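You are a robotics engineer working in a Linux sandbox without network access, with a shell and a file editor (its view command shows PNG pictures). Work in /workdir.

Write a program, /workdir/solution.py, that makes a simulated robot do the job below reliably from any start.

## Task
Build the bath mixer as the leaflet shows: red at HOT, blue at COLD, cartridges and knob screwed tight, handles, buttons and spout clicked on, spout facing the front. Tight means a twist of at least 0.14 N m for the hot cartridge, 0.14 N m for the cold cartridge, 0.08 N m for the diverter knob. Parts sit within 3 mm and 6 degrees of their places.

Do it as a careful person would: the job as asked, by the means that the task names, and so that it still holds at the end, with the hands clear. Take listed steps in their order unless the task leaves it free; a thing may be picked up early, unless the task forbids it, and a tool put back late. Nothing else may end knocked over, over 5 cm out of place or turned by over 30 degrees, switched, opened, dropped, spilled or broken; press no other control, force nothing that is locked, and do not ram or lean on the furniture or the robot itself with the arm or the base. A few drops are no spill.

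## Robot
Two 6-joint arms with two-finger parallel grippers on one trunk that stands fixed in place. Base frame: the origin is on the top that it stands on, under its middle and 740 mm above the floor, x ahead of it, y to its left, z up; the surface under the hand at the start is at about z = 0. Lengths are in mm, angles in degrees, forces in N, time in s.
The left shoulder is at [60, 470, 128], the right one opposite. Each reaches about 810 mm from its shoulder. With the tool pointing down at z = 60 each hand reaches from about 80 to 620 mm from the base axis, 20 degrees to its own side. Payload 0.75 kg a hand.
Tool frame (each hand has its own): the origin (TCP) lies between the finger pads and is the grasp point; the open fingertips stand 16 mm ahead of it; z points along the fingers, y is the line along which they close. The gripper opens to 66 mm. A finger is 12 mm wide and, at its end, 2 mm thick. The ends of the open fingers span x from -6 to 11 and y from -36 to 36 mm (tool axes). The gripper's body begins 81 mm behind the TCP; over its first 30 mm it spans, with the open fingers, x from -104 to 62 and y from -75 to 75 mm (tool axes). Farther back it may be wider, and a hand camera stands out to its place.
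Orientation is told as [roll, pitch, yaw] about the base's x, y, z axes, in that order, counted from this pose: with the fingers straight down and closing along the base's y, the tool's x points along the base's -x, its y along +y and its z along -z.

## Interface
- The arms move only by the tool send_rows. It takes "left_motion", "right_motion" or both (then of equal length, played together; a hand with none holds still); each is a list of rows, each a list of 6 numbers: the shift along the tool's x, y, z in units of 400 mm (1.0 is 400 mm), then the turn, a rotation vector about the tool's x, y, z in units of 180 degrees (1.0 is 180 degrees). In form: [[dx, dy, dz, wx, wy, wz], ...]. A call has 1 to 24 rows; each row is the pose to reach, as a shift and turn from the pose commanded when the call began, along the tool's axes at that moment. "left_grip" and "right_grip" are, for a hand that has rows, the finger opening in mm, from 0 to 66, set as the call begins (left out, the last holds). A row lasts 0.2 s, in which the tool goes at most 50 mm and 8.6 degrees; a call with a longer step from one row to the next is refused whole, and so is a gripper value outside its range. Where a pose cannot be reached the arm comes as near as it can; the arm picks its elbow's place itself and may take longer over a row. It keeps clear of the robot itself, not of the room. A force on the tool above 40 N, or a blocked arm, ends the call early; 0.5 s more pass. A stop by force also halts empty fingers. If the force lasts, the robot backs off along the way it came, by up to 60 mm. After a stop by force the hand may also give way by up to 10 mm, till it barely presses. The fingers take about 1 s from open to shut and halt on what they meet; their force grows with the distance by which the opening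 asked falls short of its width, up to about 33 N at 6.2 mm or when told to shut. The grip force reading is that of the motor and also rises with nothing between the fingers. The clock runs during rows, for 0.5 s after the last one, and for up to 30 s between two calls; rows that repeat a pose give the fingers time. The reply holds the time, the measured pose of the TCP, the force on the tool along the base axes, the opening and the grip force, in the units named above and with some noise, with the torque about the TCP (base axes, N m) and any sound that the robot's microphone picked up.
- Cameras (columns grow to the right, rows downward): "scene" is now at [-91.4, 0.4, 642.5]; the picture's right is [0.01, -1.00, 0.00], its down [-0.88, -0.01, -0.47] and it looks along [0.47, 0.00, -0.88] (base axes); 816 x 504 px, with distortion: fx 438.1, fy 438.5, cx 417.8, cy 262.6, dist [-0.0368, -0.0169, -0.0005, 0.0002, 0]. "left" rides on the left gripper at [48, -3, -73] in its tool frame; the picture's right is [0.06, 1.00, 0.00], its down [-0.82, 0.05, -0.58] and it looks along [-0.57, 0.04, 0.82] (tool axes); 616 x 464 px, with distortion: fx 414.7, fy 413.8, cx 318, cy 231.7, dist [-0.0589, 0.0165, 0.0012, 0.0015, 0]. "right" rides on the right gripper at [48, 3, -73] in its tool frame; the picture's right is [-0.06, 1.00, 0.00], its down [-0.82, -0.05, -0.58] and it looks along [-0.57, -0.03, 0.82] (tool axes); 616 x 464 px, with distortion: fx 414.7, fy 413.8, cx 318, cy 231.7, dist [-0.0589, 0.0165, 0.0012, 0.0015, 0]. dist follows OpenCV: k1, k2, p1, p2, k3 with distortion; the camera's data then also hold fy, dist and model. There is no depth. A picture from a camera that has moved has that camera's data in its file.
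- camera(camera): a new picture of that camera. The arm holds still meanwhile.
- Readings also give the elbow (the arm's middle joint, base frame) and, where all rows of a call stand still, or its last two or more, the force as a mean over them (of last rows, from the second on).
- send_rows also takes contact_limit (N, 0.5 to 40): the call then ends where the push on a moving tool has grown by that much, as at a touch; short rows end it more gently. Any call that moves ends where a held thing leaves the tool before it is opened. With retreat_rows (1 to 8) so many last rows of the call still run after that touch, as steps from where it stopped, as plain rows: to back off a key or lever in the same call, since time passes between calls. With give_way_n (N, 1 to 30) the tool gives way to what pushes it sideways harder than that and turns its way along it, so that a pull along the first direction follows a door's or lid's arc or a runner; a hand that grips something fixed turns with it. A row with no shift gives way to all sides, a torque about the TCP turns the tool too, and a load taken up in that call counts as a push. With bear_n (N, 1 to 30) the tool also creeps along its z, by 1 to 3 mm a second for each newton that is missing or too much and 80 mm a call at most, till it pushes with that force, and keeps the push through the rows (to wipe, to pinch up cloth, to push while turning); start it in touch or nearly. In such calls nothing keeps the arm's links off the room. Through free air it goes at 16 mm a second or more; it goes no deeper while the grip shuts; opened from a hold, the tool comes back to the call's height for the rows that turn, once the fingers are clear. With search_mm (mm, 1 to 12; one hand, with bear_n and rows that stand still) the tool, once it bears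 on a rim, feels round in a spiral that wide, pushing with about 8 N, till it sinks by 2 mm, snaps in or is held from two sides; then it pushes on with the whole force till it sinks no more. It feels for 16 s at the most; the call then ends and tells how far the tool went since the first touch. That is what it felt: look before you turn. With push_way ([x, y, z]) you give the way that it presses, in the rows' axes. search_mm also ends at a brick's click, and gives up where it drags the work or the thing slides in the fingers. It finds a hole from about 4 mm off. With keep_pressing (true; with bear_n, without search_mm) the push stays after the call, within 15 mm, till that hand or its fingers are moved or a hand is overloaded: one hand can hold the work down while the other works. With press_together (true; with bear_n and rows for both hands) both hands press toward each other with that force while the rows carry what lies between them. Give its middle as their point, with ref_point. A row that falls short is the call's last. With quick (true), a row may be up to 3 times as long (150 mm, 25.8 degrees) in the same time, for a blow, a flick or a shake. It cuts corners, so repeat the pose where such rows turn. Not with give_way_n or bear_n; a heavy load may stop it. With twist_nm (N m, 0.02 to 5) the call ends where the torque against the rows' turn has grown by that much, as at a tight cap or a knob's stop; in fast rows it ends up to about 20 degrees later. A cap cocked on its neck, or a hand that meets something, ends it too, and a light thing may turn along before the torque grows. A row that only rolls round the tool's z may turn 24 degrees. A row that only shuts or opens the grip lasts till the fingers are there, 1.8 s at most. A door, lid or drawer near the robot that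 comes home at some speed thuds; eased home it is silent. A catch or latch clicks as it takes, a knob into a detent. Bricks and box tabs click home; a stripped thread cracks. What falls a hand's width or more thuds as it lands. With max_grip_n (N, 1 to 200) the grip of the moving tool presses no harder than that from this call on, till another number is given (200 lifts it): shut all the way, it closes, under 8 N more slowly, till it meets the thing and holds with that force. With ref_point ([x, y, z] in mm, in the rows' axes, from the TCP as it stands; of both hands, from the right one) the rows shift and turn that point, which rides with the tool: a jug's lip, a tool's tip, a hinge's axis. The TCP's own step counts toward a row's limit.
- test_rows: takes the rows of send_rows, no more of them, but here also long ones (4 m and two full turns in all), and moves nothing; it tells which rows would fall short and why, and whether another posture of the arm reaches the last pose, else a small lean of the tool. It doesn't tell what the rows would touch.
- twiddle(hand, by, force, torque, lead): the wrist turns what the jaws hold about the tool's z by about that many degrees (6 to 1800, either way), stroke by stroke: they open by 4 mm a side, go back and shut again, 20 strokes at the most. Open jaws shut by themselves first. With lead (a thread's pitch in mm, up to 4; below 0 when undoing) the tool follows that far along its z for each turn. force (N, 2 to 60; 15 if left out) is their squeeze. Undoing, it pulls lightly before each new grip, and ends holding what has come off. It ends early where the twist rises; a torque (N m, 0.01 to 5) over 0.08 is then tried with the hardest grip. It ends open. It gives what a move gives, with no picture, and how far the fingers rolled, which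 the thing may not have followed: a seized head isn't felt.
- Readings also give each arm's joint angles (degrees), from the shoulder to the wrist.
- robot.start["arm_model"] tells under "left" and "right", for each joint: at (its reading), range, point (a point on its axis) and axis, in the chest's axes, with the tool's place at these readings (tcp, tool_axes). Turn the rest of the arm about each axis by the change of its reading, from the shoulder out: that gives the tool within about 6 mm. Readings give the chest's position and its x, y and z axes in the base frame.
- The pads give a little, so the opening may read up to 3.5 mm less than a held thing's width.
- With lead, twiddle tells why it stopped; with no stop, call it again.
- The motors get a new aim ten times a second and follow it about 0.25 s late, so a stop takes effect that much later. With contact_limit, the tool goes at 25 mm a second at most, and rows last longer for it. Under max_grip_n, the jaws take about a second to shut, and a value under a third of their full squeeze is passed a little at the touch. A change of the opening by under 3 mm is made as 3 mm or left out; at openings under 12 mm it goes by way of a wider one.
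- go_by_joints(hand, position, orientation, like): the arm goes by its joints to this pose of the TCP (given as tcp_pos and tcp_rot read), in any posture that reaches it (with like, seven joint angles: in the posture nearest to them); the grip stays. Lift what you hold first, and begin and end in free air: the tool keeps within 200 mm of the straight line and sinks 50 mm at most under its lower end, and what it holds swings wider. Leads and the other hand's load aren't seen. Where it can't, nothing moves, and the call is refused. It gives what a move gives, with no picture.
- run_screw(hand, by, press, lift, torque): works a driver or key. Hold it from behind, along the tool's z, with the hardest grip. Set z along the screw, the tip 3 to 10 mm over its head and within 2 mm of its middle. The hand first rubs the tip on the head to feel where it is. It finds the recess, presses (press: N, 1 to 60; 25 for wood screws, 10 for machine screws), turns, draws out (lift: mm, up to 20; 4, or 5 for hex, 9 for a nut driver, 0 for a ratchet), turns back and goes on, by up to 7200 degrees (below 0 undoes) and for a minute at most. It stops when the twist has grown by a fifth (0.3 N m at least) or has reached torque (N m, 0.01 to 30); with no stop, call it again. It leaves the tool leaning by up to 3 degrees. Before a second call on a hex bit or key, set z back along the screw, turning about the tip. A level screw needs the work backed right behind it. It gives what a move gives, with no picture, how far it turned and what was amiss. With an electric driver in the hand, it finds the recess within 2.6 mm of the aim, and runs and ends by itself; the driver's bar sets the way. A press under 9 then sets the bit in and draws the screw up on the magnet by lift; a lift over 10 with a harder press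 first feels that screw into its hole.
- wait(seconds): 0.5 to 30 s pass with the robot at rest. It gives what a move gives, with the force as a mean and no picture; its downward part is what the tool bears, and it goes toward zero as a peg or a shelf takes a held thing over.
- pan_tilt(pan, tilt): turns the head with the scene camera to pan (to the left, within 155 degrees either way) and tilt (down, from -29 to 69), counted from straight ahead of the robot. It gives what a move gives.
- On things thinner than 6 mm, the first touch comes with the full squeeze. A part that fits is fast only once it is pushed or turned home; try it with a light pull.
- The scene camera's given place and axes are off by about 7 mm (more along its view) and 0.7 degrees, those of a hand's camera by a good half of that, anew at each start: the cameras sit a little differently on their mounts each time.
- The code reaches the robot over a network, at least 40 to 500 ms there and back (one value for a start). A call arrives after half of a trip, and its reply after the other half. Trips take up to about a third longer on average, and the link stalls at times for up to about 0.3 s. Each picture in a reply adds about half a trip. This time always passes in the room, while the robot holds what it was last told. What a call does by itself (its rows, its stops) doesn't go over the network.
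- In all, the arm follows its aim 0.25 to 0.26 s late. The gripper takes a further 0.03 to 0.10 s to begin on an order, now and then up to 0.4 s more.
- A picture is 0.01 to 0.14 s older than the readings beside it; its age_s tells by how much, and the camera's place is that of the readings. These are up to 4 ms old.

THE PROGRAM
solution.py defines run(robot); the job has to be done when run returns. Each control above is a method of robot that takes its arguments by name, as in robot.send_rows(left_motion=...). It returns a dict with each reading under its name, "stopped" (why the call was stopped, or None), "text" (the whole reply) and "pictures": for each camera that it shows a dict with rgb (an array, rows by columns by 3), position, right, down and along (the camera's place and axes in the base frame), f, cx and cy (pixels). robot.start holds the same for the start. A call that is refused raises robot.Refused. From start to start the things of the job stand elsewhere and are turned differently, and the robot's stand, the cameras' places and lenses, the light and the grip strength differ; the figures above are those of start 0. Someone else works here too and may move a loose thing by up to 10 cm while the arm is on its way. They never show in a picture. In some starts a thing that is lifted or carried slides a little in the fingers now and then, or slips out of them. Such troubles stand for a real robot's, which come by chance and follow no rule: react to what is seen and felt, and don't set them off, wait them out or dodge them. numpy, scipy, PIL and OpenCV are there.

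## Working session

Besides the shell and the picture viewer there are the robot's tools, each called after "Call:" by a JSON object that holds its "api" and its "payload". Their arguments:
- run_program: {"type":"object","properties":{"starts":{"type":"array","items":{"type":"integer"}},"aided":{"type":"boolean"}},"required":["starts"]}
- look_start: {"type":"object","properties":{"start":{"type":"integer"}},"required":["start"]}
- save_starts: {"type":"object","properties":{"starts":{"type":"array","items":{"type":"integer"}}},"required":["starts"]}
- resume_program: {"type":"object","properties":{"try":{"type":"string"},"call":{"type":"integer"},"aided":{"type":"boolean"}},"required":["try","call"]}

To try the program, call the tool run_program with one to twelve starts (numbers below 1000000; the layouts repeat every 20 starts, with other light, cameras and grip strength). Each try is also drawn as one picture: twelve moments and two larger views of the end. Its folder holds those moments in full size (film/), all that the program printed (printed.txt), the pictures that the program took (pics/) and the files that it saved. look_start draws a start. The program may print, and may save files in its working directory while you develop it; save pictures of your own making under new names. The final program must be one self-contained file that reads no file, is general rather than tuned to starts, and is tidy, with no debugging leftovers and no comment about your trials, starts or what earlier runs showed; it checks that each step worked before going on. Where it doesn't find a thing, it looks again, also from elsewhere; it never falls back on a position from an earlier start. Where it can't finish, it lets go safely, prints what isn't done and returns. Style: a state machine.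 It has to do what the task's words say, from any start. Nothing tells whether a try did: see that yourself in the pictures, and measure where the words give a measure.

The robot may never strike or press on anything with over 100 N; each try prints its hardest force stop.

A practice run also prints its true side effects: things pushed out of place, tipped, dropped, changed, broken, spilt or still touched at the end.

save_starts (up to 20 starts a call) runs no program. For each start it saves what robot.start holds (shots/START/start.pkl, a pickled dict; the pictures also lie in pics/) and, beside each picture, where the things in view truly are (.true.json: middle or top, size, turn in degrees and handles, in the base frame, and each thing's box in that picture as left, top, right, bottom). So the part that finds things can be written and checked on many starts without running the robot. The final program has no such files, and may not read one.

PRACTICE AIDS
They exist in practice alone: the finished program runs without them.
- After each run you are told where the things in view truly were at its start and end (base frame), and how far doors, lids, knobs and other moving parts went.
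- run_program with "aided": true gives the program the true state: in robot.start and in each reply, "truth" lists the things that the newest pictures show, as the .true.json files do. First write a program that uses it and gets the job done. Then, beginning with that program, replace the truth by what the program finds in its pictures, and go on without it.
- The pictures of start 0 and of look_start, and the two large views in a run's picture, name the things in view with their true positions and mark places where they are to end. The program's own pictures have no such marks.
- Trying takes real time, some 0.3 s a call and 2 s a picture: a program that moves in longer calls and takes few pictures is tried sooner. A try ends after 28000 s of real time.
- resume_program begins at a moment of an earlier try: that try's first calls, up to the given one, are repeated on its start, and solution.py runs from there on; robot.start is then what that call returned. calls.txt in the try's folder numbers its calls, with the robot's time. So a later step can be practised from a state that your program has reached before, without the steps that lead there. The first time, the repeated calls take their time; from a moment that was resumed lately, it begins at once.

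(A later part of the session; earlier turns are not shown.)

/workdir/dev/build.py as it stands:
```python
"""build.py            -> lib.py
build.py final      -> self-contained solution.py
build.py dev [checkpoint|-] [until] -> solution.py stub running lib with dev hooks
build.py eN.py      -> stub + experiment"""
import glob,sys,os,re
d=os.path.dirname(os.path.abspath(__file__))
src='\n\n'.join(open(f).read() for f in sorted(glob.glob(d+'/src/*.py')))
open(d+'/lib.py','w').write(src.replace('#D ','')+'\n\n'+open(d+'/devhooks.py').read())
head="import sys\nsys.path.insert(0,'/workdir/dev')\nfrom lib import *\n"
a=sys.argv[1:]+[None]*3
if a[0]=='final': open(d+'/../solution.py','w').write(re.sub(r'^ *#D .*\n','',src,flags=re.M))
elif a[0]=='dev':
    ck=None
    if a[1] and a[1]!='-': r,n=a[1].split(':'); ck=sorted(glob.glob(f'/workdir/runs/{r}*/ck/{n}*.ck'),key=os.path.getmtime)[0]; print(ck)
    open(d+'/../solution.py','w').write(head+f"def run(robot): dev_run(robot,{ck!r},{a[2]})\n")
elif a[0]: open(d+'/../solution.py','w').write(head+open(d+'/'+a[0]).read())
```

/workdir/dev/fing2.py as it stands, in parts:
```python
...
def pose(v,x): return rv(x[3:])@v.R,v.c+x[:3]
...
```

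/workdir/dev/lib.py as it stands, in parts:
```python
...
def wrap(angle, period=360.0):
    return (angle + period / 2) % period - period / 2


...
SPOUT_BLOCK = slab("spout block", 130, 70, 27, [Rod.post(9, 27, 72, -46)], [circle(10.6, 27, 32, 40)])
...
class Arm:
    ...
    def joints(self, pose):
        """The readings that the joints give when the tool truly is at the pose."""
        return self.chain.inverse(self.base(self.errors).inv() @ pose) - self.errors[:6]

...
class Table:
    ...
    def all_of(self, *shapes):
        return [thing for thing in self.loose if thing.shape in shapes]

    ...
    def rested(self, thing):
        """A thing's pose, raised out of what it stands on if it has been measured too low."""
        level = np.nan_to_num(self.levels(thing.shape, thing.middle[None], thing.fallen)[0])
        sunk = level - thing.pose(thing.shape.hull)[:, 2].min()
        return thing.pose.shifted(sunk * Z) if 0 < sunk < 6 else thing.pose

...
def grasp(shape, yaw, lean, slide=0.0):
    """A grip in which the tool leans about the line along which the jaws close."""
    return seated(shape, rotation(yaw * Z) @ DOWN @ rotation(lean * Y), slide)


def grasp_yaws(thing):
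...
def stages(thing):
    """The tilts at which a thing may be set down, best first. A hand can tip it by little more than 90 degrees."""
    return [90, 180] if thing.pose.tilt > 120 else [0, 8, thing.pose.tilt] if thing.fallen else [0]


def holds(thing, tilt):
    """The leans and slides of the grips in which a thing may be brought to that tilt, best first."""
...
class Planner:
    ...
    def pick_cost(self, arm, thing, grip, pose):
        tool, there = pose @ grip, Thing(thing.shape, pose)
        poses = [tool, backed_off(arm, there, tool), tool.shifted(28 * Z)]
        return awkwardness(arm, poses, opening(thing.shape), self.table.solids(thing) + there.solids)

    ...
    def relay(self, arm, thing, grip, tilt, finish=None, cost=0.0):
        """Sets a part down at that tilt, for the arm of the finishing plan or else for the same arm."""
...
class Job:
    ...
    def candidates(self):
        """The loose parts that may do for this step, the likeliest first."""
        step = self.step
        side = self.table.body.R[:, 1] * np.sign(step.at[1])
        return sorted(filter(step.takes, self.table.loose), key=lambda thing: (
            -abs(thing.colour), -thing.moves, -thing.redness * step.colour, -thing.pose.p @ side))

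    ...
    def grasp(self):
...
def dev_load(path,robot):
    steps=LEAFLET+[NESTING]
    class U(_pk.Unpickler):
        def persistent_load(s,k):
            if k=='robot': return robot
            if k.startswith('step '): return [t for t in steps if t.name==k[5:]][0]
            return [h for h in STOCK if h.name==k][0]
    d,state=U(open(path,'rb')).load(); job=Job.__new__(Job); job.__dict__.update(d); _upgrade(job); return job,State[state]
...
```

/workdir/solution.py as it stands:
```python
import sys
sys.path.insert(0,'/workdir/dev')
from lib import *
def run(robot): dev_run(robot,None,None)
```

```bash
cd /workdir/runs/057_start245; sed -n 488,562p dev.txt | cut -c1-330; sed -n 10,12p dev.txt
```

```text
730 inserted [-0.8 0.4 0.4] 0.43 
730 -- RELEASE collar t 1182.5
733 -- CHECK collar t 1187.6
734 body [0.2 -0.1 0.2] 0.02 0.66 224
734 check [-0.9 -0.1 0.5] 0.06 0.82 0.82 0.00 False
734 PRINT collar: mounted
734 -- CHOOSE spout t 1187.6
734 plan right spout into its block 9.5 [486.3 -162.2 15.1] [437.7 -155.6 6.1] [12.0 36.0 94.0 64.0 62.0 -118.0] [53.0 48.0 55.0 -34.0 100.0 -55.0] lean 40.0 tilt 92.5 0.32
734 -- APPROACH spout t 1187.6
739 seen [-2.9 1.5 -2.0] 0.64 0.74 0.49 0.00
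739 lies 92.3 1.23 1:0.28 91:0.88 91:0.34
739 seen [-0.4 0.8 -2.1] 0.31 1.00 1.00 0.00
739 lies 0.48 2.00
739 plan right None 11.7 [483.3 -160.7 13.1] [552.2 -254.3 15.7] [35.0 41.0 68.0 -11.0 80.0 -54.0] [23.0 44.0 61.0 -8.0 86.0 -35.0] lean 105.0 tilt 92.3 92.3
739 -- GRASP spout t 1196.0
741 seen [-0.2 1.3 0.5] -0.01 0.72 0.42 0.00
741 seen [-0.2 -0.2 3.5] 0.31 0.29 0.00 0.00
747 at grasp [1.1 -0.3 0.8]
749 grip 21.1 28.5
751 held [-0.5 0.1 -0.1] [-0.3 0.8 -0.7] 0.74 0.30 0.31 0.00 21.1
751 -- CARRY spout t 1221.8
754 -- SET_DOWN spout t 1228.0
755 held [-0.1 0.1 -0.0] [-0.2 -0.2 -0.3] 0.67 0.59 0.33 0.00 21.1
755 held [-0.1 0.1 -0.0] [-0.2 -0.2 -0.3] 0.67 0.59 0.33 0.00 21.1
761 lined up [0.2 -0.4 3.8]
762 lowered [-0.2 -0.6 2.6] 0.00 2.60
763 lowered [-1.1 -1.0 0.6] 0.00 2.60
764 lowered [-1.1 -1.0 0.6] 0.00 2.60
765 lowered [-1.4 -0.5 -0.0] 4.5 3.4
768 -- CHOOSE spout t 1246.4
768 plan right None 11.4 [550.6 -254.7 15.7] [572.2 -254.3 15.7] [23.0 44.0 62.0 -8.0 86.0 -35.0] [22.0 49.0 53.0 -8.0 90.0 -36.0] lean 105.0 tilt 92.3 92.3
768 -- APPROACH spout t 1246.4
771 seen [-1.0 -2.0 -2.8] 0.34 0.69 0.51 0.00
771 lies 92.2 1.20 0:0.20 91:1.07 92:0.33
771 plan right None 11.4 [549.6 -256.7 12.9] [572.3 -254.7 15.7] [23.0 44.0 63.0 -8.0 85.0 -35.0] [22.0 49.0 52.0 -8.0 90.0 -36.0] lean 105.0 tilt 92.2 92.2
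771 -- GRASP spout t 1260.5
773 seen [0.1 1.0 0.8] -0.21 0.70 0.58 0.00
776 at grasp [0.0 -0.2 0.7]
778 grip 21.1 28.0
780 held [-0.5 0.0 0.7] [-0.3 1.0 -0.3] 0.71 0.56 0.35 0.00 21.1
780 -- CARRY spout t 1283.5
783 -- SET_DOWN spout t 1288.6
784 held [-0.2 0.2 -0.1] [-0.2 -0.6 -0.5] 0.60 0.55 0.28 0.00 21.1
784 held [-0.4 0.1 -0.1] [-3.9 -0.9 -1.4] 0.63 0.55 0.30 0.00 21.1
790 lined up [-0.3 0.5 3.8]
791 lowered [0.4 0.9 1.5] 0.00 1.60
792 lowered [0.5 1.0 0.8] 0.00 3.3
793 lowered [0.6 1.3 -0.1] 4.5 5.1
796 -- CHOOSE spout t 1306.6
796 plan right None 11.4 [572.8 -253.3 15.7] [572.3 -254.7 15.7] [22.0 49.0 52.0 -8.0 91.0 -36.0] [22.0 49.0 52.0 -8.0 90.0 -36.0] lean 105.0 tilt 92.2 92.2
796 -- APPROACH spout t 1306.6
799 seen [0.3 -1.5 -2.8] 0.41 0.72 0.56 0.00
799 lies 92.1 1.28 1:0.19 92:1.26 90:0.28
799 plan right None 11.4 [573.1 -254.7 12.9] [572.4 -254.9 15.6] [22.0 49.0 52.0 -8.0 90.0 -36.0] [22.0 49.0 52.0 -8.0 91.0 -36.0] lean 105.0 tilt 92.1 92.1
799 -- GRASP spout t 1319.5
801 seen [-0.0 1.2 0.8] -0.17 0.71 0.57 0.00
803 at grasp [-0.2 0.5 1.1]
805 grip 21.1 28.4
807 held [-0.7 0.2 0.8] [-2.8 0.7 -0.8] 0.69 0.57 0.36 0.00 21.1
807 held [0.3 0.0 -0.1] [3.6 0.3 1.0] 0.68 0.69 0.36 0.00 21.1
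807 -- CARRY spout t 1340.3
808 -- SET_DOWN spout t 1344.5
809 held [-0.2 0.1 -0.0] [-0.2 -0.5 -0.4] 0.64 0.61 0.32 0.00 21.1
809 held [-0.2 0.1 -0.0] [-0.2 -0.5 -0.4] 0.64 0.61 0.32 0.00 21.1
817 lined up [0.9 0.3 2.7]
818 lowered [1.2 1.2 0.1] 0.00 7.2
821 -- CHOOSE spout t 1363.2
821 plan right None 11.4 [573.3 -253.5 15.6] [572.4 -254.9 15.6] [22.0 49.0 52.0 -8.0 91.0 -36.0] [22.0 49.0 52.0 -8.0 91.0 -36.0] lean 105.0 tilt 92.1 92.1
821 -- APPROACH spout t 1363.2
824 seen [-0.1 -1.9 -2.6] 0.56 0.72 0.55 0.00
824 lies 92.2 1.27 1:0.17 91:1.20 92:0.36
824 plan right None 11.4 [573.3 -255.4 13.0] [572.6 -255.2 15.8] [22.0 49.0 52.0 -8.0 90.0 -36.0] [22.0 49.0 52.0 -8.0 91.0 -35.0] lean 105.0 tilt 92.2 92.2
824 -- GRASP spout t 1375.5
826 seen [-0.3 1.0 0.7] -0.08 0.73 0.59 0.00
829 at grasp [0.0 0.2 1.1]
20 table [321.7 54.8 0.0] blo86(400,-169) blo69(378,417) sea90(172,156) but81(375,341) col80(307,-298) shr79(108,102) sea77(226,549) shr76(466,156) but76(377,387) kno64(159,-213) car63(379,438) car60(382,493) han57(79,236) han43(294,336) MISSING spout
22 head [315.2 53.6 23.6] -1.01 0.62 553
22 table [321.7 54.8 0.0] blo86(400,-169) blo69(378,417) sea90(172,156) but81(375,341) col80(307,-298) shr79(108,102) sea77(226,549) shr76(466,156) but76(377,387) kno64(159,-213) car63(379,438) car60(382,493) han57(79,236) han43(294,336) MISSING spout
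```

```bash
cd /workdir/dev/src; cat 70_job.py | sed -n 1,380p
```

```text
# ---------------------------------------------------------------- the job

class State(Enum):
    SURVEY = auto()         # find the body and the leaflet with the head camera
    CALIBRATE = auto()      # learn each arm's errors from pictures of the body
    SEARCH = auto()         # find the loose things with the head camera
    SCOUT = auto()          # look for a missing part with the hand cameras
    CHOOSE = auto()         # take the next step of the leaflet, a part and a plan for it
    APPROACH = auto()       # go over the part and find it with the hand camera
    DRAG = auto()           # draw it away from what leaves the fingers no room
    GRASP = auto()
    CARRY = auto()
    SET_DOWN = auto()       # stand it on the table for the other arm or another grip
    NEST = auto()           # stand the spout in its block
    INSERT = auto()
    SCREW = auto()
    TIGHTEN = auto()
    PRESS = auto()          # press it home in the grip
    PUSH = auto()           # press it home with the fingertips
    RELEASE = auto()
    CHECK = auto()          # see that the part is home
    FINISH = auto()
    END = auto()


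class Trouble(Exception):
    """Something did not work; the state tells where to go on."""

    def __init__(self, what, state):
        super().__init__(what)
        self.state = state


HEAD_VIEWS = ((0, 58), (25, 55), (-25, 55), (0, 45), (55, 62), (-55, 62), (0, 69))
MOST_TROUBLES = 40          # in one step
DRAG_GRIP = 10              # N
RUN_GRIP = 15               # N; in a quick stroke the jaws slip on a part before its thread can come to harm
TIGHT_GRIP = 24             # N
MOST_PUSH = 32              # N
# How a part may have moved in the jaws, a little or much: its slides, pitches and rolls, and how far aside.
SLIPS = ((-3, 0, 3), (-5, 0, 5), (0,), 6), (range(-8, 9, 4), range(-24, 25, 8), (0,), 10)
SPOUT_SLIPS = ((0,), np.arange(-3, 4, 1.5), (-3, 0, 3), 4), ((-4, 0, 4), np.arange(-24, 25, 1.5), (-4, 0, 4), 6)
PROBES = np.array([[0, 0, 0], [2.5, 0, 0], [-2.5, 0, 0], [0, 2.2, 0], [0, -2.2, 0], [4.5, 0, 0], [-4.5, 0, 0]])


class Job:
    def __init__(self, robot):
        self.robot = robot
        self.arms = [Arm(robot, "left"), Arm(robot, "right")]
        self.table = Table(self.arms)
        self.planner = Planner(self.table, self.arms)
        self.steps = LEAFLET
        self.plan = None
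        self.held = None            # the pose of the thing in the hand, in the tool's frame
        self.fast = False           # this step's part is screwed tight or has clicked
        self.placed = False         # it has been let go on the body and is not checked yet
        self.seat = 0.0             # the height at which the part that is being screwed in should get tight
        self.frictions = []         # the twists of its free strokes
        self.parked = set()
        self.onlookers = set()      # the arms that have had a look at the chosen part
        self.troubles = 0
        self.misses = 0             # how often this step's part has not gone in

    def run(self, state=State.SURVEY):
        while state is not State.END:
            #D state = dev_state(self, state)
            try:
                state = getattr(self, state.name.lower())()
            except (Trouble, self.robot.Refused) as trouble:
                print(f"{self.step.name if self.step else 'end'}: {trouble}")
                self.troubles += 1
                state = getattr(trouble, "state", State.SEARCH)
                if self.troubles > MOST_TROUBLES:
                    state = State.FINISH if self.troubles < MOST_TROUBLES + 8 else State.END
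        undone = [step.name for step in self.steps if step not in self.table.mounted]
        print("Not done: " + ", ".join(undone) if undone else "The mixer is built.")

    @property
    def step(self):
        return next((step for step in self.steps if step not in self.table.mounted), None)

    @property
    def arm(self):
        return self.plan.arm

    @property
    def thing(self):
        return self.plan.thing

    def candidates(self):
        """The loose parts that may do for this step, the likeliest first."""
        step = self.step
        side = self.table.body.R[:, 1] * np.sign(step.at[1])
        return sorted(filter(step.takes, self.table.loose), key=lambda thing: (
            -abs(thing.colour), -thing.moves, -thing.redness * step.colour, -thing.pose.p @ side))

    # ---- getting about

    def travel(self, arm, goal):
        """Takes an arm to a pose, after the other one has made way."""
        for other in self.arms:
            if other is not arm:
                self.park(other)
        self.parked.discard(arm)
        self.go(arm, goal)

    def go(self, arm, goal):
        carrying = self.held is not None and arm is self.arm
        load = self.held(self.thing.shape.hull) if carrying else None
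        solids = self.table.solids() + [solid for other in self.arms if other is not arm for solid in other.solids()]
        legs = route(arm, goal, solids, load)
        if legs is None:
            arm.move(aloft(arm, arm.tool, min(arm.tool.p[2] + 40, 260)))
            raise Trouble("no free way for the arm", State.SEARCH)
        for leg in legs:
            if not arm.follow(leg, 32 if carrying else 44):
                stop = arm.reply["stopped"]
                #D dev_reply(arm)
                self.feel_held()
                raise Trouble(f"the arm was {stop}", State.SEARCH)

    def park(self, arm):
        if arm not in self.parked:
            side = np.sign(arm.chain.shoulder[1])
            self.go(arm, Pose(arm.chain.shoulder + [110, 190 * side, 110], rotation(60 * side * Z) @ DOWN))
            self.parked.add(arm)

    # ---- looking

    def head_views(self):
        """Pictures of the head camera from one direction after another, set right by the body in them."""
        for arm in self.arms:
            self.park(arm)
        for pan, tilt in np.roll(HEAD_VIEWS, -(self.troubles // 6 % 4), axis=0).tolist():
            self.robot.pan_tilt(pan=pan, tilt=tilt)
            view = View(self.robot.camera(camera="scene")["pictures"]["scene"])
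            view.screens = [solid for arm in self.arms for solid in arm.solids()]
            fit = find_body(view, self.table.assembly_outline)
            #D dev('head', fit.pose.p, fit.pose.yaw, fit.support, fit.count)
            if fit.support > 0.4:
                moved = norm((fit.pose.p - self.table.body.p)[:2]) > 14 + 0.4 * abs(pan)
                if moved or abs(wrap(fit.pose.yaw - self.table.body.yaw)) > 3:
                    self.table.body = Pose.upright(fit.pose.p * [1, 1, 0], fit.pose.yaw)
                view.pose = view.pose.shifted(self.table.body.p - fit.pose.p)
                yield view

    def sight_body(self, view):
        """The body as a hand's picture shows it, level, and true at the place of this step."""
        body, outline = self.table.body, self.table.assembly_outline
        at = np.array([*self.step.at, self.step.entry])
        for doubt in (1, 3):
            fit = fit_body(view, outline, body, doubt, view.screens)
            fit = refine(view, outline, fit.pose, 3 * doubt, 0.3 * doubt, view.screens, (2,), body)
            #D dev('body', fit.pose(at) - body(at), wrap(fit.pose.yaw - body.yaw), fit.support, fit.count)
            if fit.support > 0.38 and fit.count > 40:
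                seen = Pose.upright(fit.pose(at), fit.pose.yaw) @ Pose(-at)
                self.table.body = Pose(seen.p * [1, 1, 0], seen.R)
                return seen
        self.arm.move(self.arm.tool.shifted(self.clearance() * Z), 10)
        raise Trouble("the body is not where it was", State.SEARCH)

    def clearance(self):
        """How far the hand has to go up for its part to be clear of the place of this step."""
        return 0 if self.held is None else max(self.plan.step.over + HOVER - (self.arm.tool @ self.held).p[2], 0)

    def sight_held(self, margin=0.1):
        """Measures how the thing lies in the hand; a new pose has to fit better by that margin. Gives the picture."""
        arm, shape = self.arm, self.thing.shape
        self.feel_held()
        view = arm.look()
        pose, view.pose = view.pose, arm.camera(arm.errors)
        screens = [solid.at(arm.tool.inv()) for solid in self.table.assembly()[1:] + [
            block.solids[0] for block in self.table.all_of(*NESTS)] if solid.distance(view.eye[None])[0] > 0]
        kept = judged(view, shape, refine(view, shape.outline, self.held, 0.3, 0.3, screens, (2,)))
        for slides, pitches, rolls, reach in SPOUT_SLIPS if shape is SPOUT else SLIPS:
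            guesses = [(self.held @ Pose(R=rotation(roll * Z))).turned(rotation(pitch * Y), PAD_MIDDLE * Z)
                       .shifted(slide * Z) for slide in slides for pitch in pitches for roll in rolls]
            seen = fit_thing(view, shape, guesses, reach, screens, (3, 1, 4), (1, 3, 3), level=False, keep=6)
            #D dev('held', seen.pose.p - self.held.p, rotation_vector(seen.pose.R @ self.held.R.T), seen.support, kept.support, seen.score, seen.redness, arm.gap)
            if seen.evidence > max(0.4, kept.evidence + margin):
                self.held, kept = seen.pose, seen
            if kept.support > (0.7 if shape is SPOUT else 0.55):
                break
            margin = max(margin, 0.15)
        self.thing.note_colour(kept.redness)
        view.pose, view.screens = pose, shape.at(arm.tool @ self.held)
        return view

    def uncover(self, points):
        """Moves the hand aside, so that its camera sees these points past the fingers and the held thing."""
        arm, view = self.arm, self.sight_held()

        def in_sight(shift):
            shown = view.shows(view.project(seen_past(points - shift, view.screens, view.eye)))
            return shown.sum() / len(points) - norm(shift) / 300

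        shifts = 10 * Z + np.arange(-40, 65, 5)[:, None] * unit(arm.tool.R[:, 0] * [1, 1, 0])
        #D dev('uncover', max(shifts, key=in_sight), max(map(in_sight, shifts)))
        arm.move(aloft(arm, arm.tool.shifted(max(shifts, key=in_sight)), 0), 12)

    def sight_target(self, margin=0.1):
        """Looks at the held part and at its place. Gives the tool's pose that sets it there."""
        plan = self.plan
        yaw = plan.target.yaw - self.table.body.yaw
        view = self.sight_held(margin)
        body = self.sight_body(view)
        if plan.step.shape is SPOUT and self.clearance() < 6:
            self.confirm_collar(view, body)
        plan.target = body @ Pose.upright([*plan.step.at, plan.step.rest], yaw)
        return plan.target @ self.held.inv()

    def confirm_collar(self, view, body):
        """The collar lies loose till the spout is through it. If it has been pushed aside, its step is open again."""
        step = next(step for step in self.steps if step.shape is COLLAR)
        home = body @ self.table.mounted[step].pose
        if fit_thing(view, COLLAR, [home], 6, view.screens, (4, 4, 1), keep=5).score < 0.2:
            del self.table.mounted[step]
            self.table.loose.append(Thing(COLLAR, home))
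            self.table.note_spill()
            raise Trouble("it has left its place", State.CHOOSE)

    def inspect(self):
        """Looks at the part on the body, if need be from three sides. Gives the body, the part's home and the part."""
        arm, step, thing = self.arm, self.step, self.thing
        for turn in (0, 65, -65):
            over = backed_off(arm, thing, (thing.pose @ self.plan.grip).turned(rotation(turn * Z), thing.pose.p))
            if norm(over.p - arm.tool.p) > 20 or norm(rotation_vector(over.R @ arm.tool.R.T)) > 15:
                if turn and not arm.reaches(over):
                    continue
                self.travel(arm, over)
            view = arm.look()
            view.screens = thing.solids
            body = self.sight_body(view)
            home = Pose.upright(body([*step.at, step.home]), thing.pose.yaw)
            seen = sight_on_body(view, step, home, self.table.assembly())
            if seen:
                break
        return body, home, seen

    # ---- handling

    def feel_held(self):
        """Raises a trouble if the thing has left the hand."""
        if self.held is None:
            return
        if self.arm.reply["stopped"]:
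            self.arm.pause()
        if self.arm.gap < self.thing.shape.width - 7:
            over_place = self.plan.step is self.step and norm((self.arm.tool.p - self.plan.target.p)[:2]) < 20
            if self.arm.gap > 2 and not over_place:
                # It has fallen only a little way, and the jaws have shut on a thinner part of it.
                self.let_go(self.arm.tool @ self.held)
                self.table.drop(self.thing)
            self.held, self.table.carried = None, []
            self.table.note_spill()
            raise Trouble("the part slipped out of the hand", State.RELEASE if over_place else State.SEARCH)

    def has_slid(self):
        slid = self.plan.grip @ self.held
        return norm(slid.p) > 3.5 or norm(rotation_vector(slid.R)) > 5

    def come_over(self):
        """Brings the hand right over its grip on the thing, and looks a last time."""
        arm, thing = self.arm, self.thing
        self.travel(arm, backed_off(arm, thing, thing.pose @ self.plan.grip))
        if not self.table.update(arm.look(), thing, 6):
            thing.doubts += 1
            if thing.doubts % 2 == 0:
                self.forget(thing)
            raise Trouble("the part is not under the hand", State.CHOOSE)

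    def descend(self, thing, grip):
        """Goes down on a thing that the hand stands over. Gives by how much the hand misses the grip."""
        arm, tool = self.arm, thing.pose @ grip
        arm.settle(backed_off(arm, thing, tool), 2, 6, 2)
        arm.move(tool @ Pose(-4 * Z), 12)
        if norm(arm.tool.p - tool.p) < 12:
            arm.settle(tool)
        #D dev('at grasp', (tool.inv() @ arm.tool).p)
        miss = norm(arm.tool.p - tool.p)
        if miss >= 5 and (thing.fallen or self.troubles > 1):
            arm.barred.append(arm.joints(tool))
        return miss

    def take(self, thing, grip):
        arm, miss = self.arm, self.descend(thing, grip)
        if miss < 5:
            arm.shut()
        #D dev('grip', arm.gap, arm.reply[arm.side + '_gripper_force'])
        if miss >= 5 or not -6 < arm.gap - thing.shape.width < 5:
            gap = arm.gap
            self.let_go(thing.pose)
            if gap < 3:
                self.forget(thing)
                self.table.note_spill()
            raise Trouble(f"no grip: the hand was {miss:.0f} mm off, the jaws {gap:.0f} mm apart", State.CHOOSE)
        self.held, self.fast, arm.sounds = arm.tool.inv() @ thing.pose, False, ""
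        self.held.p[1] = grip.inv().p[1]
        self.table.drop(thing)
        self.table.carried = [thing]

    def let_go(self, pose):
        """Leaves the thing at that pose and draws the hand back."""
        arm, thing = self.arm, self.thing
        arm.relax()
        arm.open(thing.shape.width + 14)
        thing.pose, self.held, self.table.carried = pose, None, []
        if thing not in self.table.loose:
            self.table.loose.append(thing)
        arm.move(backed_off(arm, thing, arm.tool), 12)

    def leave(self, pose):
        """Lets go of a thing on its way. From the third stop on, each counts as a trouble."""
        self.troubles += self.thing.moves > 1
        self.thing.moves += 1
        self.let_go(pose)

    def hover(self, tool, above):
        if not self.arm.reaches(above.shifted(-HOVER / 2 * Z)) or not self.arm.reaches(tool):
            raise Trouble("the place is out of reach in this grip", State.CHOOSE)
        self.arm.settle(above, 1.5, 4, 2)

    def lower(self, tool, touch, most=9.0):
        """Lines the tool up over a pose and lowers it there; at the height touch the part may meet something."""
        self.arm.line_up(tool, touch)
        self.arm.lower(tool, touch, most)
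        self.feel_held()

    def probe(self, tool, touch):
        """Feeling round would tip the long spout in the jaws, so it is lowered lightly, elsewhere after each miss."""
        aside = rotation((heading(tool.R[:, 1]) + 90) * Z) @ PROBES[self.misses % len(PROBES)]
        self.lower(tool.shifted(aside), touch, 4.5)

    def press_down(self):
        """Pushes ever harder, till the part clicks or the push is as hard as it may be."""
        arm, axis = self.arm, self.arm.tool
        for push in range(8, 50, 4):
            if self.clicked() or arm.push > (MOST_PUSH if self.step.clicks else 12) or not arm.bear(axis, 1.5, push):
                break
            #D dev('press', push, arm.tool.p - (self.plan.target @ self.plan.grip).p, arm.reply[arm.side + '_wrist_force'], arm.gap, arm.sounds)
        self.fast = self.clicked()

    def clicked(self):
        return self.step.clicks and self.arm.sounds.rfind("snap") > self.arm.sounds.rfind("pop")

    def turn(self, angle, **options):
        """Rolls the hand and lets the target sink along the thread. Tells whether nothing stopped it."""
        arm, target, before = self.arm, self.plan.target, self.arm.q[5]
        free = arm.roll(angle, **options)
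        sunk = (arm.q[5] - before) / 360 * self.step.pitch
        self.plan.target = target.shifted(-min(sunk, max(target.p[2] - self.seat, 0)) * Z)
        self.feel_held()
        return free

    def regrip(self, force):
        """Opens, rolls back to other flats of the part that is being screwed in, and grips again."""
        arm, period, tool = self.arm, self.step.shape.period, self.plan.target @ self.plan.grip
        roll = arm.q[5] - period * ((arm.q[5] + 165) // period)
        arm.open(self.step.shape.width + 13)
        arm.roll(roll - arm.q[5])
        axis = tool(PAD_MIDDLE * Z)
        tool = arm.actual(np.r_[arm.joints(tool)[:5], roll])
        arm.settle(tool.shifted(axis - tool(PAD_MIDDLE * Z)), 1.2, 2.0, 4)
        arm.relax(0.1)
        arm.shut(force)

    # ---- the states

    def survey(self):
        for view in self.head_views():
            self.table.note_leaflet(view)
            return State.CALIBRATE
        raise Trouble("the mixer body is not in sight", State.SURVEY)

    def calibrate(self):
        body = self.table.body
        for arm in self.arms:
            arm.sightings, arm.errors = [], 0 * ERRORS
            out = (body.p - arm.chain.shoulder) * [1, 1, 0]
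            radius = min(norm(out) - 70, 460)
```

```bash
cd /workdir/dev/src; cat 70_job.py | sed -n 380,700p
```

```text
            radius = min(norm(out) - 70, 460)
            for back, height, turn, doubt in ((0, 200, 0, 7), (120, 170, 15, 3)):
                place = arm.chain.shoulder * [1, 1, 0] + unit(out) * (radius - back) + height * Z
                self.travel(arm, Pose(place, rotation((heading(out) + turn + wrap(17 * self.troubles, 60)) * Z) @ DOWN))
                fit = fit_body(arm.look(), self.table.assembly_outline, body, doubt + min(self.troubles, 3))
                #D dev('calibrate', fit.pose.p - body.p, fit.support, fit.count, arm.mount_support)
                if fit.support < 0.5 or arm.mount_support < 0.65:
                    raise Trouble("the hand camera does not find the body or the fingers", State.SURVEY)
                arm.calibrate(fit, body)
        self.table.place_robot(self.arms)
        return State.SEARCH

    def search(self):
        if not all(arm.sightings for arm in self.arms):
            return State.SURVEY
        for count, view in enumerate(self.head_views()):
            if count == 0:
                self.table.note_leaflet(view)
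            self.table.confirm(view)
            self.table.survey(view, thorough=count >= 2)
            #D dev_table(self)
            enough = self.held is not None or self.placed or self.candidates()
            if enough and (count >= 2 or not any(self.table.missing(shape) for shape in STOCK)):
                break
        self.feel_held()
        return State.CHOOSE if self.held is not None or self.placed or self.candidates() else State.SCOUT

    def scout(self):
        for arm in self.arms:
            out = heading(self.table.body.p - arm.chain.shoulder)
            inward = -np.sign(arm.chain.shoulder[1])
            arm.open(OPEN)
            for turn, radius in ((0, 440), (22, 330), (-22, 440), (-48, 340), (0, 220)):
                bearing = rotation((out + turn * inward) * Z)
                self.travel(arm, Pose(arm.chain.shoulder * [1, 1, 0] + bearing @ [radius, 0, 210], bearing @ DOWN))
                self.table.survey(arm.look(), [self.step.shape])
                #D dev_table(self)
                if self.candidates():
                    return State.CHOOSE
        self.table.forget_all()
        self.troubles += 3
        raise Trouble("the part is not in sight", State.SEARCH)

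    def choose(self):
        step = self.step
        if step is None or self.troubles > MOST_TROUBLES:
            return State.FINISH
        if self.placed:
            return State.CHECK
        if self.held is not None:
            self.plan_for_held()
            return State.CARRY
        if not self.candidates():
            return State.SEARCH
        self.plan_for(self.candidates()[0])
        self.onlookers = set()
        return State.APPROACH

    def plan_for(self, thing):
        while plan := self.planner.mounting(self.step, thing) or self.planner.dragging(thing):
            tool = thing.pose @ plan.grip
            if plan.arm.clears_body(tool) and plan.arm.clears_body(backed_off(plan.arm, thing, tool)):
                self.plan = plan
                #D dev_plan(self)
                return
        self.forget(thing)
        raise Trouble("no hand can take the part", State.SEARCH)

    def plan_for_held(self, wanted=True):
        arm, thing, step, grip = self.arm, self.thing, self.step, self.held.inv()
        wanted = wanted and step.takes(thing) and not thing.fallen
        plan = self.planner.fitting(arm, thing, grip, step) if wanted else None
        if plan is None and not thing.fallen:
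            plan = self.planner.relay(arm, thing, grip, 0, self.planner.finishes(step, thing, False))
        for tilt in stages(thing):
            plan = plan or self.planner.relay(arm, thing, grip, tilt)
        if plan is None:
            raise Trouble("no place for the part in the hand", State.SEARCH)
        self.plan = plan
        #D dev_plan(self)

    def forget(self, thing):
        self.table.drop(thing)
        self.table.refuted.append(thing)

    def approach(self):
        arm, thing = self.arm, self.thing
        self.travel(arm, overlook(arm, thing, self.plan.grip))
        arm.open(opening(thing.shape))
        view = arm.look()
        if not self.table.update(view, thing, 22):
            self.table.drop(thing)
            self.table.survey(view, [thing.shape])
            self.table.refuted.append(thing)
            #D dev_table(self)
            raise Trouble("the part is not as it was seen",
                          State.SEARCH if self.table.missing(thing.shape) else State.CHOOSE)
        if thing not in self.candidates()[:1]:
            self.troubles += 1
            return State.CHOOSE
        self.onlookers.add(arm)
        self.plan_for(thing)
        return State.APPROACH if self.arm not in self.onlookers else State.DRAG if self.plan.gap else State.GRASP

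    def drag(self):
        arm, thing, plan = self.arm, self.thing, self.plan
        way = plan.target.p - thing.pose.p
        self.come_over()
        arm.open(plan.gap)
        if self.descend(thing, plan.grip) < 5:
            arm.shut(DRAG_GRIP)
            arm.move(arm.tool.shifted(way + 2 * Z), 6)
            arm.open(plan.gap)
            thing.pose = thing.pose.shifted(way)
        arm.move(backed_off(arm, thing, arm.tool), 12)
        raise Trouble("the part had to be drawn clear", State.CHOOSE)

    def grasp(self):
        arm, thing, grip = self.arm, self.thing, self.plan.grip
        self.come_over()
        if thing not in self.candidates():
            raise Trouble("the part has the other colour", State.CHOOSE)
        lift = self.planner.lift(thing)
        self.take(thing, grip)
        arm.move(arm.tool.shifted(lift * Z), 12)
        view = self.sight_held(-0.05)
        if thing.shape is SPOUT:
            # If it falls back, the jaws shut on its pipe again and feel nothing amiss.
            left, held = (refine(view, SPOUT.outline, pose, 1.5, 1, reaches=(4, 3, 2)).support
                          for pose in (thing.pose, arm.tool @ self.held))
            if left > max(held + 0.1, 0.3):
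                self.let_go(thing.pose)
                raise Trouble("the part did not come along", State.CHOOSE)
        return State.CARRY

    def carry(self):
        if self.has_slid() or self.plan.step is self.step and not self.step.takes(self.thing):
            self.plan_for_held(wanted=not self.step.twist)
        arm, plan = self.arm, self.plan
        step = plan.step
        height = step.over - step.rest + HOVER if step else self.planner.lift(Thing(self.thing.shape, plan.target)) + 7
        self.travel(arm, aloft(arm, plan.target.shifted(height * Z) @ self.held.inv(), 0))
        return State.NEST if step is NESTING else State.INSERT if step else State.SET_DOWN

    def set_down(self):
        target = self.plan.target
        self.sight_held()
        self.lower(target.shifted(-1.5 * Z) @ self.held.inv(), 1.5)
        foot = (self.arm.tool @ self.held).p * [1, 1, 0]
        self.leave(Pose(foot + target.p * Z, target.R) if target.tilt > 20 else Pose.upright(foot, target.yaw))
        return State.CHOOSE

    def nest(self):
        arm, block = self.arm, self.table.all_of(SPOUT_BLOCK)[0]
        depth, yaw = NESTING.entry - NESTING.rest, self.plan.target.yaw - block.pose.yaw
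        self.uncover(block.pose(corners(24, 15, NESTING.entry) + SPOUT_NEST.p * [1, 1, 0]))
        if not self.table.update(self.sight_held(), block, 22, 0.3):
            self.table.drop(block)
            raise Trouble("the block is not where it was", State.SEARCH)
        target = block.pose @ Pose.upright([*NESTING.at, NESTING.rest], yaw)
        tool = target @ self.held.inv()
        above = tool.shifted((depth + HOVER) * Z)
        self.hover(tool, above)
        self.probe(tool, depth)
        self.sight_held()
        spout = arm.tool @ self.held
        #D dev('nested', spout.p - target.p, spout.tilt)
        if norm(spout.p - target.p) > 10 or spout.tilt > 8:
            self.misses += 1
            arm.relax()
            arm.move(above, 10)
            raise Trouble("the spout does not go into its block", State.NEST)
        self.misses = 0
        self.leave(target.shifted((NESTING.home - NESTING.rest) * Z))
        return State.CHOOSE

    def insert(self):
        arm, step = self.arm, self.plan.step
        depth = step.entry - step.rest
        probing = step.shape is SPOUT
        for _ in range(3):
            tool = self.sight_target()
            above = tool.shifted((step.over + HOVER - step.rest) * Z)
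            if norm((above.p - arm.tool.p)[:2]) < 4 and norm(rotation_vector(above.R @ arm.tool.R.T)) < 3:
                break
            self.hover(tool, above)
        if probing:
            self.probe(tool, depth)
        else:
            self.lower(tool, depth)
        for last in (probing, True):
            # A black seat cannot be measured in its dark bore, and the fingertips may meet the port before it is down.
            tool = self.sight_target(1 if step.shape is SEAT else 0.1)
            short = min(arm.height(tool), arm.tool(FINGER)[:, 2].min() - PORT_TOP)
            #D dev('inserted', arm.tool.p - tool.p, short, arm.sounds)
            if short < 2.6 or self.clicked() or last and short < depth - 8:
                break
            if last:
                self.misses += 1
                arm.relax()
                arm.move(arm.tool.shifted(self.clearance() * Z), 10)
                if self.misses % (len(PROBES) if probing else 3):
                    raise Trouble(f"the part stopped {short:.0f} mm short", State.INSERT)
                self.plan_for_held(wanted=False)
                raise Trouble("the part does not go in, and is set down for a fresh look", State.CARRY)
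            arm.seek(tool)
        self.seat = self.plan.target.p[2] - (step.rest - step.home)
        self.plan.grip = seated(step.shape, self.plan.grip.R)
        return State.SCREW if step.twist else State.PRESS if step.clicks else State.RELEASE

    def screw(self):
        """Runs the part down its thread in long strokes, to a little short of its seat."""
        arm, step = self.arm, self.step
        self.frictions = []
        if self.has_slid():
            self.regrip(RUN_GRIP)
        arm.relax(1, 2)
        arm.shut(RUN_GRIP)
        while (left := (self.plan.target.p[2] - self.seat) / step.pitch * 360 - 30) > 5:
            free = self.turn(min(left, 140 - arm.aim[5]), twist_nm=0.12)
            #D dev('stroke', left, arm.twist, arm.tool.p - (self.plan.target @ self.plan.grip).p, arm.gap, arm.reply['stopped'] and 'stopped')
            if not free:
                break
            self.frictions.append(arm.twist)
            if arm.aim[5] > 139:
                self.regrip(RUN_GRIP)
        return State.TIGHTEN

    def tighten(self):
        """Turns on in small steps till the twist, less the wrist's own friction, has twice been what is wanted."""
        arm, step = self.arm, self.step
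        wanted = step.twist + float(np.clip(np.median(self.frictions or [0.05]), 0.02, 0.08))
        self.regrip(TIGHT_GRIP)
        gap, twists = arm.gap, [0.0]
        while len(twists) < 160 and not self.fast:
            if arm.aim[5] > 160 or abs(arm.gap - gap) > 1.5:
                self.regrip(TIGHT_GRIP)
                gap = arm.gap
            self.turn(5 if twists[-1] < 0.6 * wanted else 2.5 if twists[-1] < wanted else 1)
            twists.append(arm.twist)
            #D dev('tighten', arm.q[5], arm.twist, wanted, arm.gap, arm.sounds)
            self.fast = twists[-1] > wanted and twists[-2] > wanted - 0.03
        return State.RELEASE

    def press(self):
        self.press_down()
        return State.RELEASE

    def push(self):
        arm, thing = self.arm, self.thing
        gap, height = thing.shape.crown
        arm.open(gap)
        self.lower(thing.pose.shifted((height - thing.shape.tips) * Z) @ self.plan.grip, 0)
        self.press_down()
        return State.RELEASE

    def release(self):
        self.let_go(self.plan.target)
        self.placed = True
        return State.CHECK

    def check(self):
        arm, step, thing, shape = self.arm, self.step, self.thing, self.step.shape
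        body, home, seen = self.inspect()
        self.placed = False
        if step.clicks:
            self.fast = self.fast and self.clicked()
        if seen is None and self.fast:
            seen = Thing(shape, home)
        #D dev('check', seen and seen.pose.p - home.p, seen and wrap(seen.pose.yaw - body.yaw, shape.period or 1), seen and seen.support, seen and seen.score, seen and seen.redness, self.fast)
        if seen is None:
            self.table.drop(thing)
            self.table.note_spill()
            raise Trouble("the part is not on the body", State.SEARCH)
        thing.pose = self.plan.target = seen.pose
        thing.moves += 1
        aside, high = norm((seen.pose.p - home.p)[:2]), seen.pose.p[2] - home.p[2]
        askew = abs(wrap(seen.pose.yaw - body.yaw, shape.period)) if step.clicks and shape.period else 0
        if aside > 2.6 or askew > 5 or high > max(step.entry - step.home - 2, 3):
            raise Trouble(f"the part is {aside:.0f} mm aside, {high:.0f} mm high, {askew:.0f} degrees askew",
                          State.CHOOSE)
        if step.twist and (high > 3 or not self.fast):
            self.take(thing, self.plan.grip)
            self.seat = home.p[2] + 2
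            raise Trouble("the part is not screwed home", State.SCREW)
        if not self.fast and (step.clicks or high > 2.6):
            raise Trouble("the part is not pressed home", State.PUSH if shape.crown else State.CHOOSE)
        self.table.drop(thing)
        self.table.mounted[step] = Thing(shape, Pose.upright([*step.at, step.home], seen.pose.yaw - body.yaw))
        self.troubles = self.misses = 0
        print(f"{step.name}: mounted")
        return State.CHOOSE

    def finish(self):
        if self.held is not None:
            self.arm.move(self.arm.tool.shifted(self.planner.lift(self.thing) * Z), 10)
            self.plan = Plan(self.arm, self.thing, self.held.inv(), self.thing.pose, 0)     # back where it was
            return State.CARRY
        for arm in self.arms:
            self.park(arm)
        return State.END


def sight_on_body(view, step, home, screens):
    """The part of a step where it has been let go, at its home or above it; None if it is not there."""
    rises = np.arange(0, step.entry - step.home + 3, 3)
    if step.shape is SEAT:
        # A seat at home is too deep to be seen well, but it blackens the bore and leaves its far edge in sight.
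        top = Pose.upright(home((PORT_TOP - step.home) * Z), heading(home.p - view.eye) - 72)
        if refine(view, lambda eye: circle(10.5, -1.5)[:16], top, 0.4, 0.1, reaches=(3, 2)).support > 0.6:
            return Thing(SEAT, home) if np.sum(1 - view.match("black", top(corners(12, 7, -2)))) < 1.5 else None
        rises = rises[rises > 14]
    reach, shift = (6, (4, 4, 1)) if step.shape in (COLLAR, SEAT) else (2, (0.7, 0.7, 4))
    turns = wrap(np.arange(0, step.shape.period, 10), step.shape.period) if step.twist else [0]
    guesses = [home @ Pose.upright(rise * Z, turn) for rise in rises for turn in turns]
    seen = fit_thing(view, step.shape, guesses, reach, screens, shift, keep=5)
    return seen if seen.support > 0.4 and seen.score > 0.12 else None


def run(robot):
    Job(robot).run()
```

```bash
cd /workdir/dev; cat hv.py | head -60; cat devhooks.py | head -90; ls ../runs/057_start245/ck | sort -n | sed -n 95,125p | tr '\n' ' '
```

```text
"""hv.py run call[,call..] [zoom] [crop]: hand pictures with the held/handled thing's outline as in the next checkpoint"""
from dv import *
import lib,glob,sys,os
lib._DEV['file']=open('/dev/null','w')
def ck_at(run,k,before=False):
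    fs=sorted(glob.glob(run+'/ck/*.ck'),key=lambda f:(int(os.path.basename(f).split('_')[0]),os.path.getmtime(f)))
    n=lambda f:int(os.path.basename(f).split('_')[0])
    return dev_load([f for f in fs if n(f)<k][-1] if before else [f for f in fs if n(f)>=k][0],None)[0]
def open_run(r):
    run=glob.glob('/workdir/runs/'+r+'*')[0]; return run,load(run),int(open(run+'/dev.txt').readline().split()[0])
if __name__=='__main__':
    run,L,n0=open_run(sys.argv[1]); ks=[int(k) for k in sys.argv[2].split(',')]; z=float(sys.argv[3]) if len(sys.argv)>3 else 1
    c=[int(int(v)*z) for v in sys.argv[4].split(',')] if len(sys.argv)>4 else [0,0,9999,9999]; ims=[]
    for k in ks:
        job=ck_at(run,k); a,v=hand_view(L,job,k,n0); pose=a.tool@job.held if job.held is not None else job.thing.pose
        v.rgb=((v.rgb/255.)**.75*255).astype(np.uint8)
        ims.append(draw(v,outline_at(v,job.thing.shape.outline,pose),z=z)[c[1]:c[3],c[0]:c[2]])
    montage(ims,ks,int(sys.argv[5]) if len(sys.argv)>5 else 2,'/workdir/pics/a.png',1)
import pickle as _pk, os as _os, json as _json, sys as _sys
_DEV={'robot':None,'file':None}
def _fmt(v):
    if isinstance(v,(float,np.floating)): return '%.2f'%v if abs(v)<3 else '%.1f'%v
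    if isinstance(v,(np.ndarray,list)): return '['+' '.join('%.1f'%x for x in np.ravel(v))+']'
    return str(v)
def dev(*a):
    r=_DEV['robot']
    if _DEV['file'] is None: _DEV['file']=open('dev.txt','w') if r is not None else _sys.stdout
    print(getattr(r,'n',0),*[_fmt(v) for v in a],file=_DEV['file'],flush=True)
def dev_reply(arm):
    r=arm.reply; dev('reply t',r['time_s'],r[arm.side+'_wrist_force'],arm.gap,' | '.join(l[:110] for l in r['text'].split('\n') if not l.startswith(('left_','right_','time_s','chest','head')) and 'allow a turn' not in l))
def dev_table(job):
    dev('table',job.table.body.p,' '.join('%s%d(%.0f,%.0f%s)'%(t.shape.name.split()[-1][:3],100*t.score,*t.pose.p[:2],',T%.0f'%t.pose.tilt if t.pose.tilt>10 else '') for t in job.table.loose),'MISSING',*[s.name for s in STOCK if job.table.missing(s)])
def dev_plan(job):
    plan=job.plan; dev('plan',plan.arm.side,plan.step and plan.step.name,plan.cost,plan.thing.pose.p,plan.target.p,plan.arm.joints(plan.thing.pose@plan.grip).round(),plan.arm.joints(plan.target@plan.grip).round(),'lean',angle_between(plan.grip.R[:,2],-Z),'tilt',plan.thing.pose.tilt,plan.target.tilt)
class _P(_pk.Pickler):
    def persistent_id(s,o):
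        if o is _DEV['robot']: return 'robot'
        if isinstance(o,Shape): return o.name
        if isinstance(o,Step): return 'step '+o.name
def dev_state(job,state):
    r=_DEV['robot']
    if r is None: return state
    dev('--',state.name,job.step.name if job.step else '','t',max(a.reply['time_s'] for a in job.arms))
    _os.makedirs('ck',exist_ok=True); _P(open('ck/%d_%s.ck'%(r.n,state.name),'wb')).dump((job.__dict__,state.name))
    return state
def dev_load(path,robot):
    steps=LEAFLET+[NESTING]
    class U(_pk.Unpickler):
        def persistent_load(s,k):
            if k=='robot': return robot
            if k.startswith('step '): return [t for t in steps if t.name==k[5:]][0]
            return [h for h in STOCK if h.name==k][0]
    d,state=U(open(path,'rb')).load(); job=Job.__new__(Job); job.__dict__.update(d); _upgrade(job); return job,State[state]
def dev_run(robot,resume=None,until=None):
    from base import Log
    robot=_DEV['robot']=Log(robot)
    if resume:
        job,state=dev_load(resume,robot); robot.n=int(_os.path.basename(resume).split('_')[0])
    else: job,state=Job(robot),State.SURVEY
    if until: job.steps=job.steps[until if isinstance(until,slice) else slice(until)]
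    import builtins
    globals()['print']=lambda *a,**k:(builtins.print(*a,**k),None if k else dev('PRINT',*a))
    job.run(state)

def _upgrade(job):
    d=job.__dict__; d.pop('step',None); d.pop('thing',None); d.setdefault('fast',False)
    t=job.table.__dict__
    if 'carried' not in t:
        t.update(carried=[],refuted=[],spilt=False)
        if job.plan: job.plan.step=job.step if job.plan.final else None
        if job.held is not None: job.table.loose.remove(job.thing); job.table.carried=[job.thing]
    if 'misses' not in d:
        d['misses']=0; d['placed']=False
    for a in job.arms: a.__dict__.setdefault('barred',[]); a.__dict__.setdefault('sounds',''); a.__dict__.setdefault('push',0); a.__dict__.setdefault('mount_support',1)
    d.setdefault('seat',job.plan.target.p[2]-(job.plan.step.rest-job.plan.step.home) if job.plan and job.plan.step else 0.0); d.setdefault('frictions',[])

    t.setdefault('wary',t['spilt']); job.table.place_robot(job.arms)
635_CHOOSE.ck 640_GRASP.ck 649_CARRY.ck 652_SET_DOWN.ck 664_APPROACH.ck 664_CHOOSE.ck 672_GRASP.ck 682_CARRY.ck 685_INSERT.ck 693_PRESS.ck 694_RELEASE.ck 697_CHECK.ck 698_CHOOSE.ck 700_APPROACH.ck 707_GRASP.ck 717_CARRY.ck 720_INSERT.ck 730_RELEASE.ck 733_CHECK.ck 734_APPROACH.ck 734_CHOOSE.ck 739_GRASP.ck 751_CARRY.ck 754_SET_DOWN.ck 768_APPROACH.ck 768_CHOOSE.ck 771_GRASP.ck 780_CARRY.ck 783_SET_DOWN.ck 796_APPROACH.ck 796_CHOOSE.ck 
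```

```bash
cd /workdir/dev; export OMP_NUM_THREADS=1; python3 build.py; cat > t90.py <<'E'
from hv import *
run=glob.glob('/workdir/runs/'+sys.argv[1]+'*')[0]
for ck in sys.argv[2].split(','):
    job,_=dev_load(run+'/ck/'+ck+'.ck',None)
    thing=job.candidates()[0]; P=job.planner
    print(ck,thing.pose.p,thing.pose.R.round(2).tolist(),[ (b.pose.p.round(),round(b.pose.yaw)) for b in job.table.all_of(SPOUT_BLOCK)])
    for tilt in stages(thing)[:1]:
        for hold in holds(thing,tilt):
            for arm in job.arms:
                for yaw in grasp_yaws(thing):
                    grip=grasp(thing.shape,yaw,*hold)
                    cost=P.pick_cost(arm,thing,grip,job.table.rested(thing))
                    if cost<np.inf:
                        r=P.relay(arm,thing,grip,tilt,None,0)
                        print('  ',tilt,hold,arm.side,round(yaw),'pick %.1f'%cost,r and ('put %.1f yaw %.0f'%(r.cost,wrap(r.target.yaw-job.table.all_of(SPOUT_BLOCK)[0].pose.yaw))),r and arm.joints(r.target@grip).round())
E
python3 t90.py 057_start245 734_CHOOSE,739_GRASP,771_GRASP
```

```text
734_CHOOSE [ 486.27 -162.21   15.12] [[1.0, -0.0, 0.03], [0.03, -0.04, -1.0], [0.01, 1.0, -0.04]] [(array([ 400., -169.,   -0.]), 20)]
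   0 (45, 0) right 90 pick 2.3 put 16.8 yaw -150 [23. 47. 61. 39. 97. 59.]
   0 (-50, 0) right 270 pick 1.8 put 23.6 yaw 150 [  23.   21.  110.   72.   44. -110.]
   0 (50, 0) right 90 pick 2.2 put 16.8 yaw -150 [ 22.  49.  59.  43. 100.  58.]
   0 (40, 0) right 90 pick 2.7 put 6.7 yaw 0 [ 53.  48.  55. -34. 100. -55.]
   0 (-55, 0) right 270 pick 1.9 put 23.7 yaw 165 [  19.   28.  101.   68.   61. -118.]
   0 (55, 0) right 90 pick 2.1 put 16.8 yaw 150 [ 21.  22. 113.  82.  47.  59.]
   0 (45, 12) right 90 pick 4.9 put 16.9 yaw -150 [23. 46. 60. 39. 98. 60.]
   0 (-50, 12) right 270 pick 7.2 put 23.5 yaw 135 [  27.   15.  117.   82.   30. -106.]
   0 (50, 12) right 90 pick 2.6 put 16.9 yaw -150 [ 22.  48.  58.  43. 101.  60.]
   0 (40, 12) right 90 pick 9.7 put 3.3 yaw 0 [ 53.  47.  54. -34. 102. -56.]
   0 (-55, 12) right 270 pick 4.0 put 23.7 yaw 165 [  19.   26.  101.   67.   61. -116.]
   0 (55, 12) right 90 pick 1.7 put 16.9 yaw -165 [19. 42. 74. 52. 89. 61.]
   0 (50, 24) right 90 pick 13.1 put 16.9 yaw -150 [ 22.  47.  58.  43. 102.  61.]
   0 (55, 24) right 90 pick 9.5 put 16.9 yaw 135 [ 26.  14. 120.  95.  33.  60.]
739_GRASP [ 483.33 -160.74   13.14] [[1.0, -0.01, 0.04], [0.04, -0.04, -1.0], [0.01, 1.0, -0.04]] [(array([ 400., -168.,   -2.]), 20)]
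   0 (45, 0) right 89 pick 2.3 put 16.9 yaw -150 [23. 47. 60. 39. 97. 59.]
   0 (-50, 0) right 269 pick 1.8 put 23.6 yaw 150 [  23.   21.  110.   72.   44. -110.]
   0 (50, 0) right 89 pick 2.2 put 16.8 yaw -150 [ 22.  50.  58.  43. 100.  59.]
   0 (40, 0) right 89 pick 2.7 put 9.8 yaw 0 [ 53.  49.  55. -33. 101. -55.]
   0 (-55, 0) right 269 pick 1.9 put 23.7 yaw 165 [  19.   28.  101.   68.   60. -118.]
   0 (55, 0) right 89 pick 2.1 put 16.8 yaw 150 [ 21.  23. 112.  82.  47.  59.]
   0 (45, 12) right 89 pick 4.9 put 16.9 yaw -150 [23. 46. 60. 39. 98. 60.]
   0 (-50, 12) right 269 pick 7.2 put 23.5 yaw 135 [  28.   15.  117.   82.   30. -106.]
   0 (50, 12) right 89 pick 2.6 put 16.9 yaw -165 [20. 40. 74. 48. 87. 63.]
   0 (40, 12) right 89 pick 9.6 put 3.7 yaw 0 [ 53.  48.  54. -34. 102. -56.]
   0 (-55, 12) right 269 pick 3.9 put 23.7 yaw 165 [  19.   27.  101.   67.   61. -116.]
   0 (55, 12) right 89 pick 1.7 put 16.9 yaw -165 [19. 42. 74. 52. 89. 61.]
   0 (50, 24) right 89 pick 13.0 put 16.9 yaw -165 [20. 39. 74. 48. 88. 64.]
   0 (55, 24) right 89 pick 9.4 put 16.9 yaw 135 [ 26.  15. 120.  94.  33.  61.]
771_GRASP [ 549.57 -256.69   12.87] [[0.86, -0.03, -0.5], [-0.5, -0.03, -0.86], [0.02, 1.0, -0.04]] [(array([ 400., -168.,   -2.]), 20)]
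   0 (45, 0) right 89 pick 2.2 put 16.9 yaw -150 [23. 47. 61. 39. 97. 59.]
   0 (-50, 0) right 269 pick 1.9 put 23.6 yaw 150 [  23.   21.  110.   72.   44. -110.]
   0 (50, 0) right 89 pick 2.1 put 16.8 yaw -150 [ 22.  49.  59.  43. 100.  59.]
   0 (40, 0) right 89 pick 2.7 put 10.2 yaw 0 [ 53.  49.  54. -33. 101. -55.]
   0 (-55, 0) right 269 pick 2.0 put 23.7 yaw 165 [  19.   28.  102.   69.   60. -118.]
   0 (55, 0) right 89 pick 1.9 put 16.8 yaw 150 [ 21.  23. 113.  82.  47.  59.]
   0 (45, 12) right 89 pick 4.7 put 16.9 yaw -150 [23. 46. 60. 39. 98. 61.]
   0 (-50, 12) right 269 pick 7.1 put 23.5 yaw 135 [  28.   15.  117.   82.   30. -106.]
   0 (50, 12) right 89 pick 2.5 put 16.9 yaw -150 [ 22.  48.  58.  43. 101.  60.]
   0 (40, 12) right 89 pick 9.4 put 4.1 yaw 0 [ 53.  48.  54. -34. 102. -56.]
   0 (-55, 12) right 269 pick 4.0 put 23.7 yaw 165 [  19.   27.  101.   68.   61. -116.]
   0 (55, 12) right 89 pick 1.5 put 16.9 yaw -165 [19. 42. 74. 52. 89. 61.]
   0 (50, 24) right 89 pick 12.7 put 16.9 yaw -150 [ 22.  48.  58.  43. 102.  61.]
   0 (55, 24) right 89 pick 9.1 put 16.9 yaw 135 [ 26.  15. 120.  95.  33.  61.]
```

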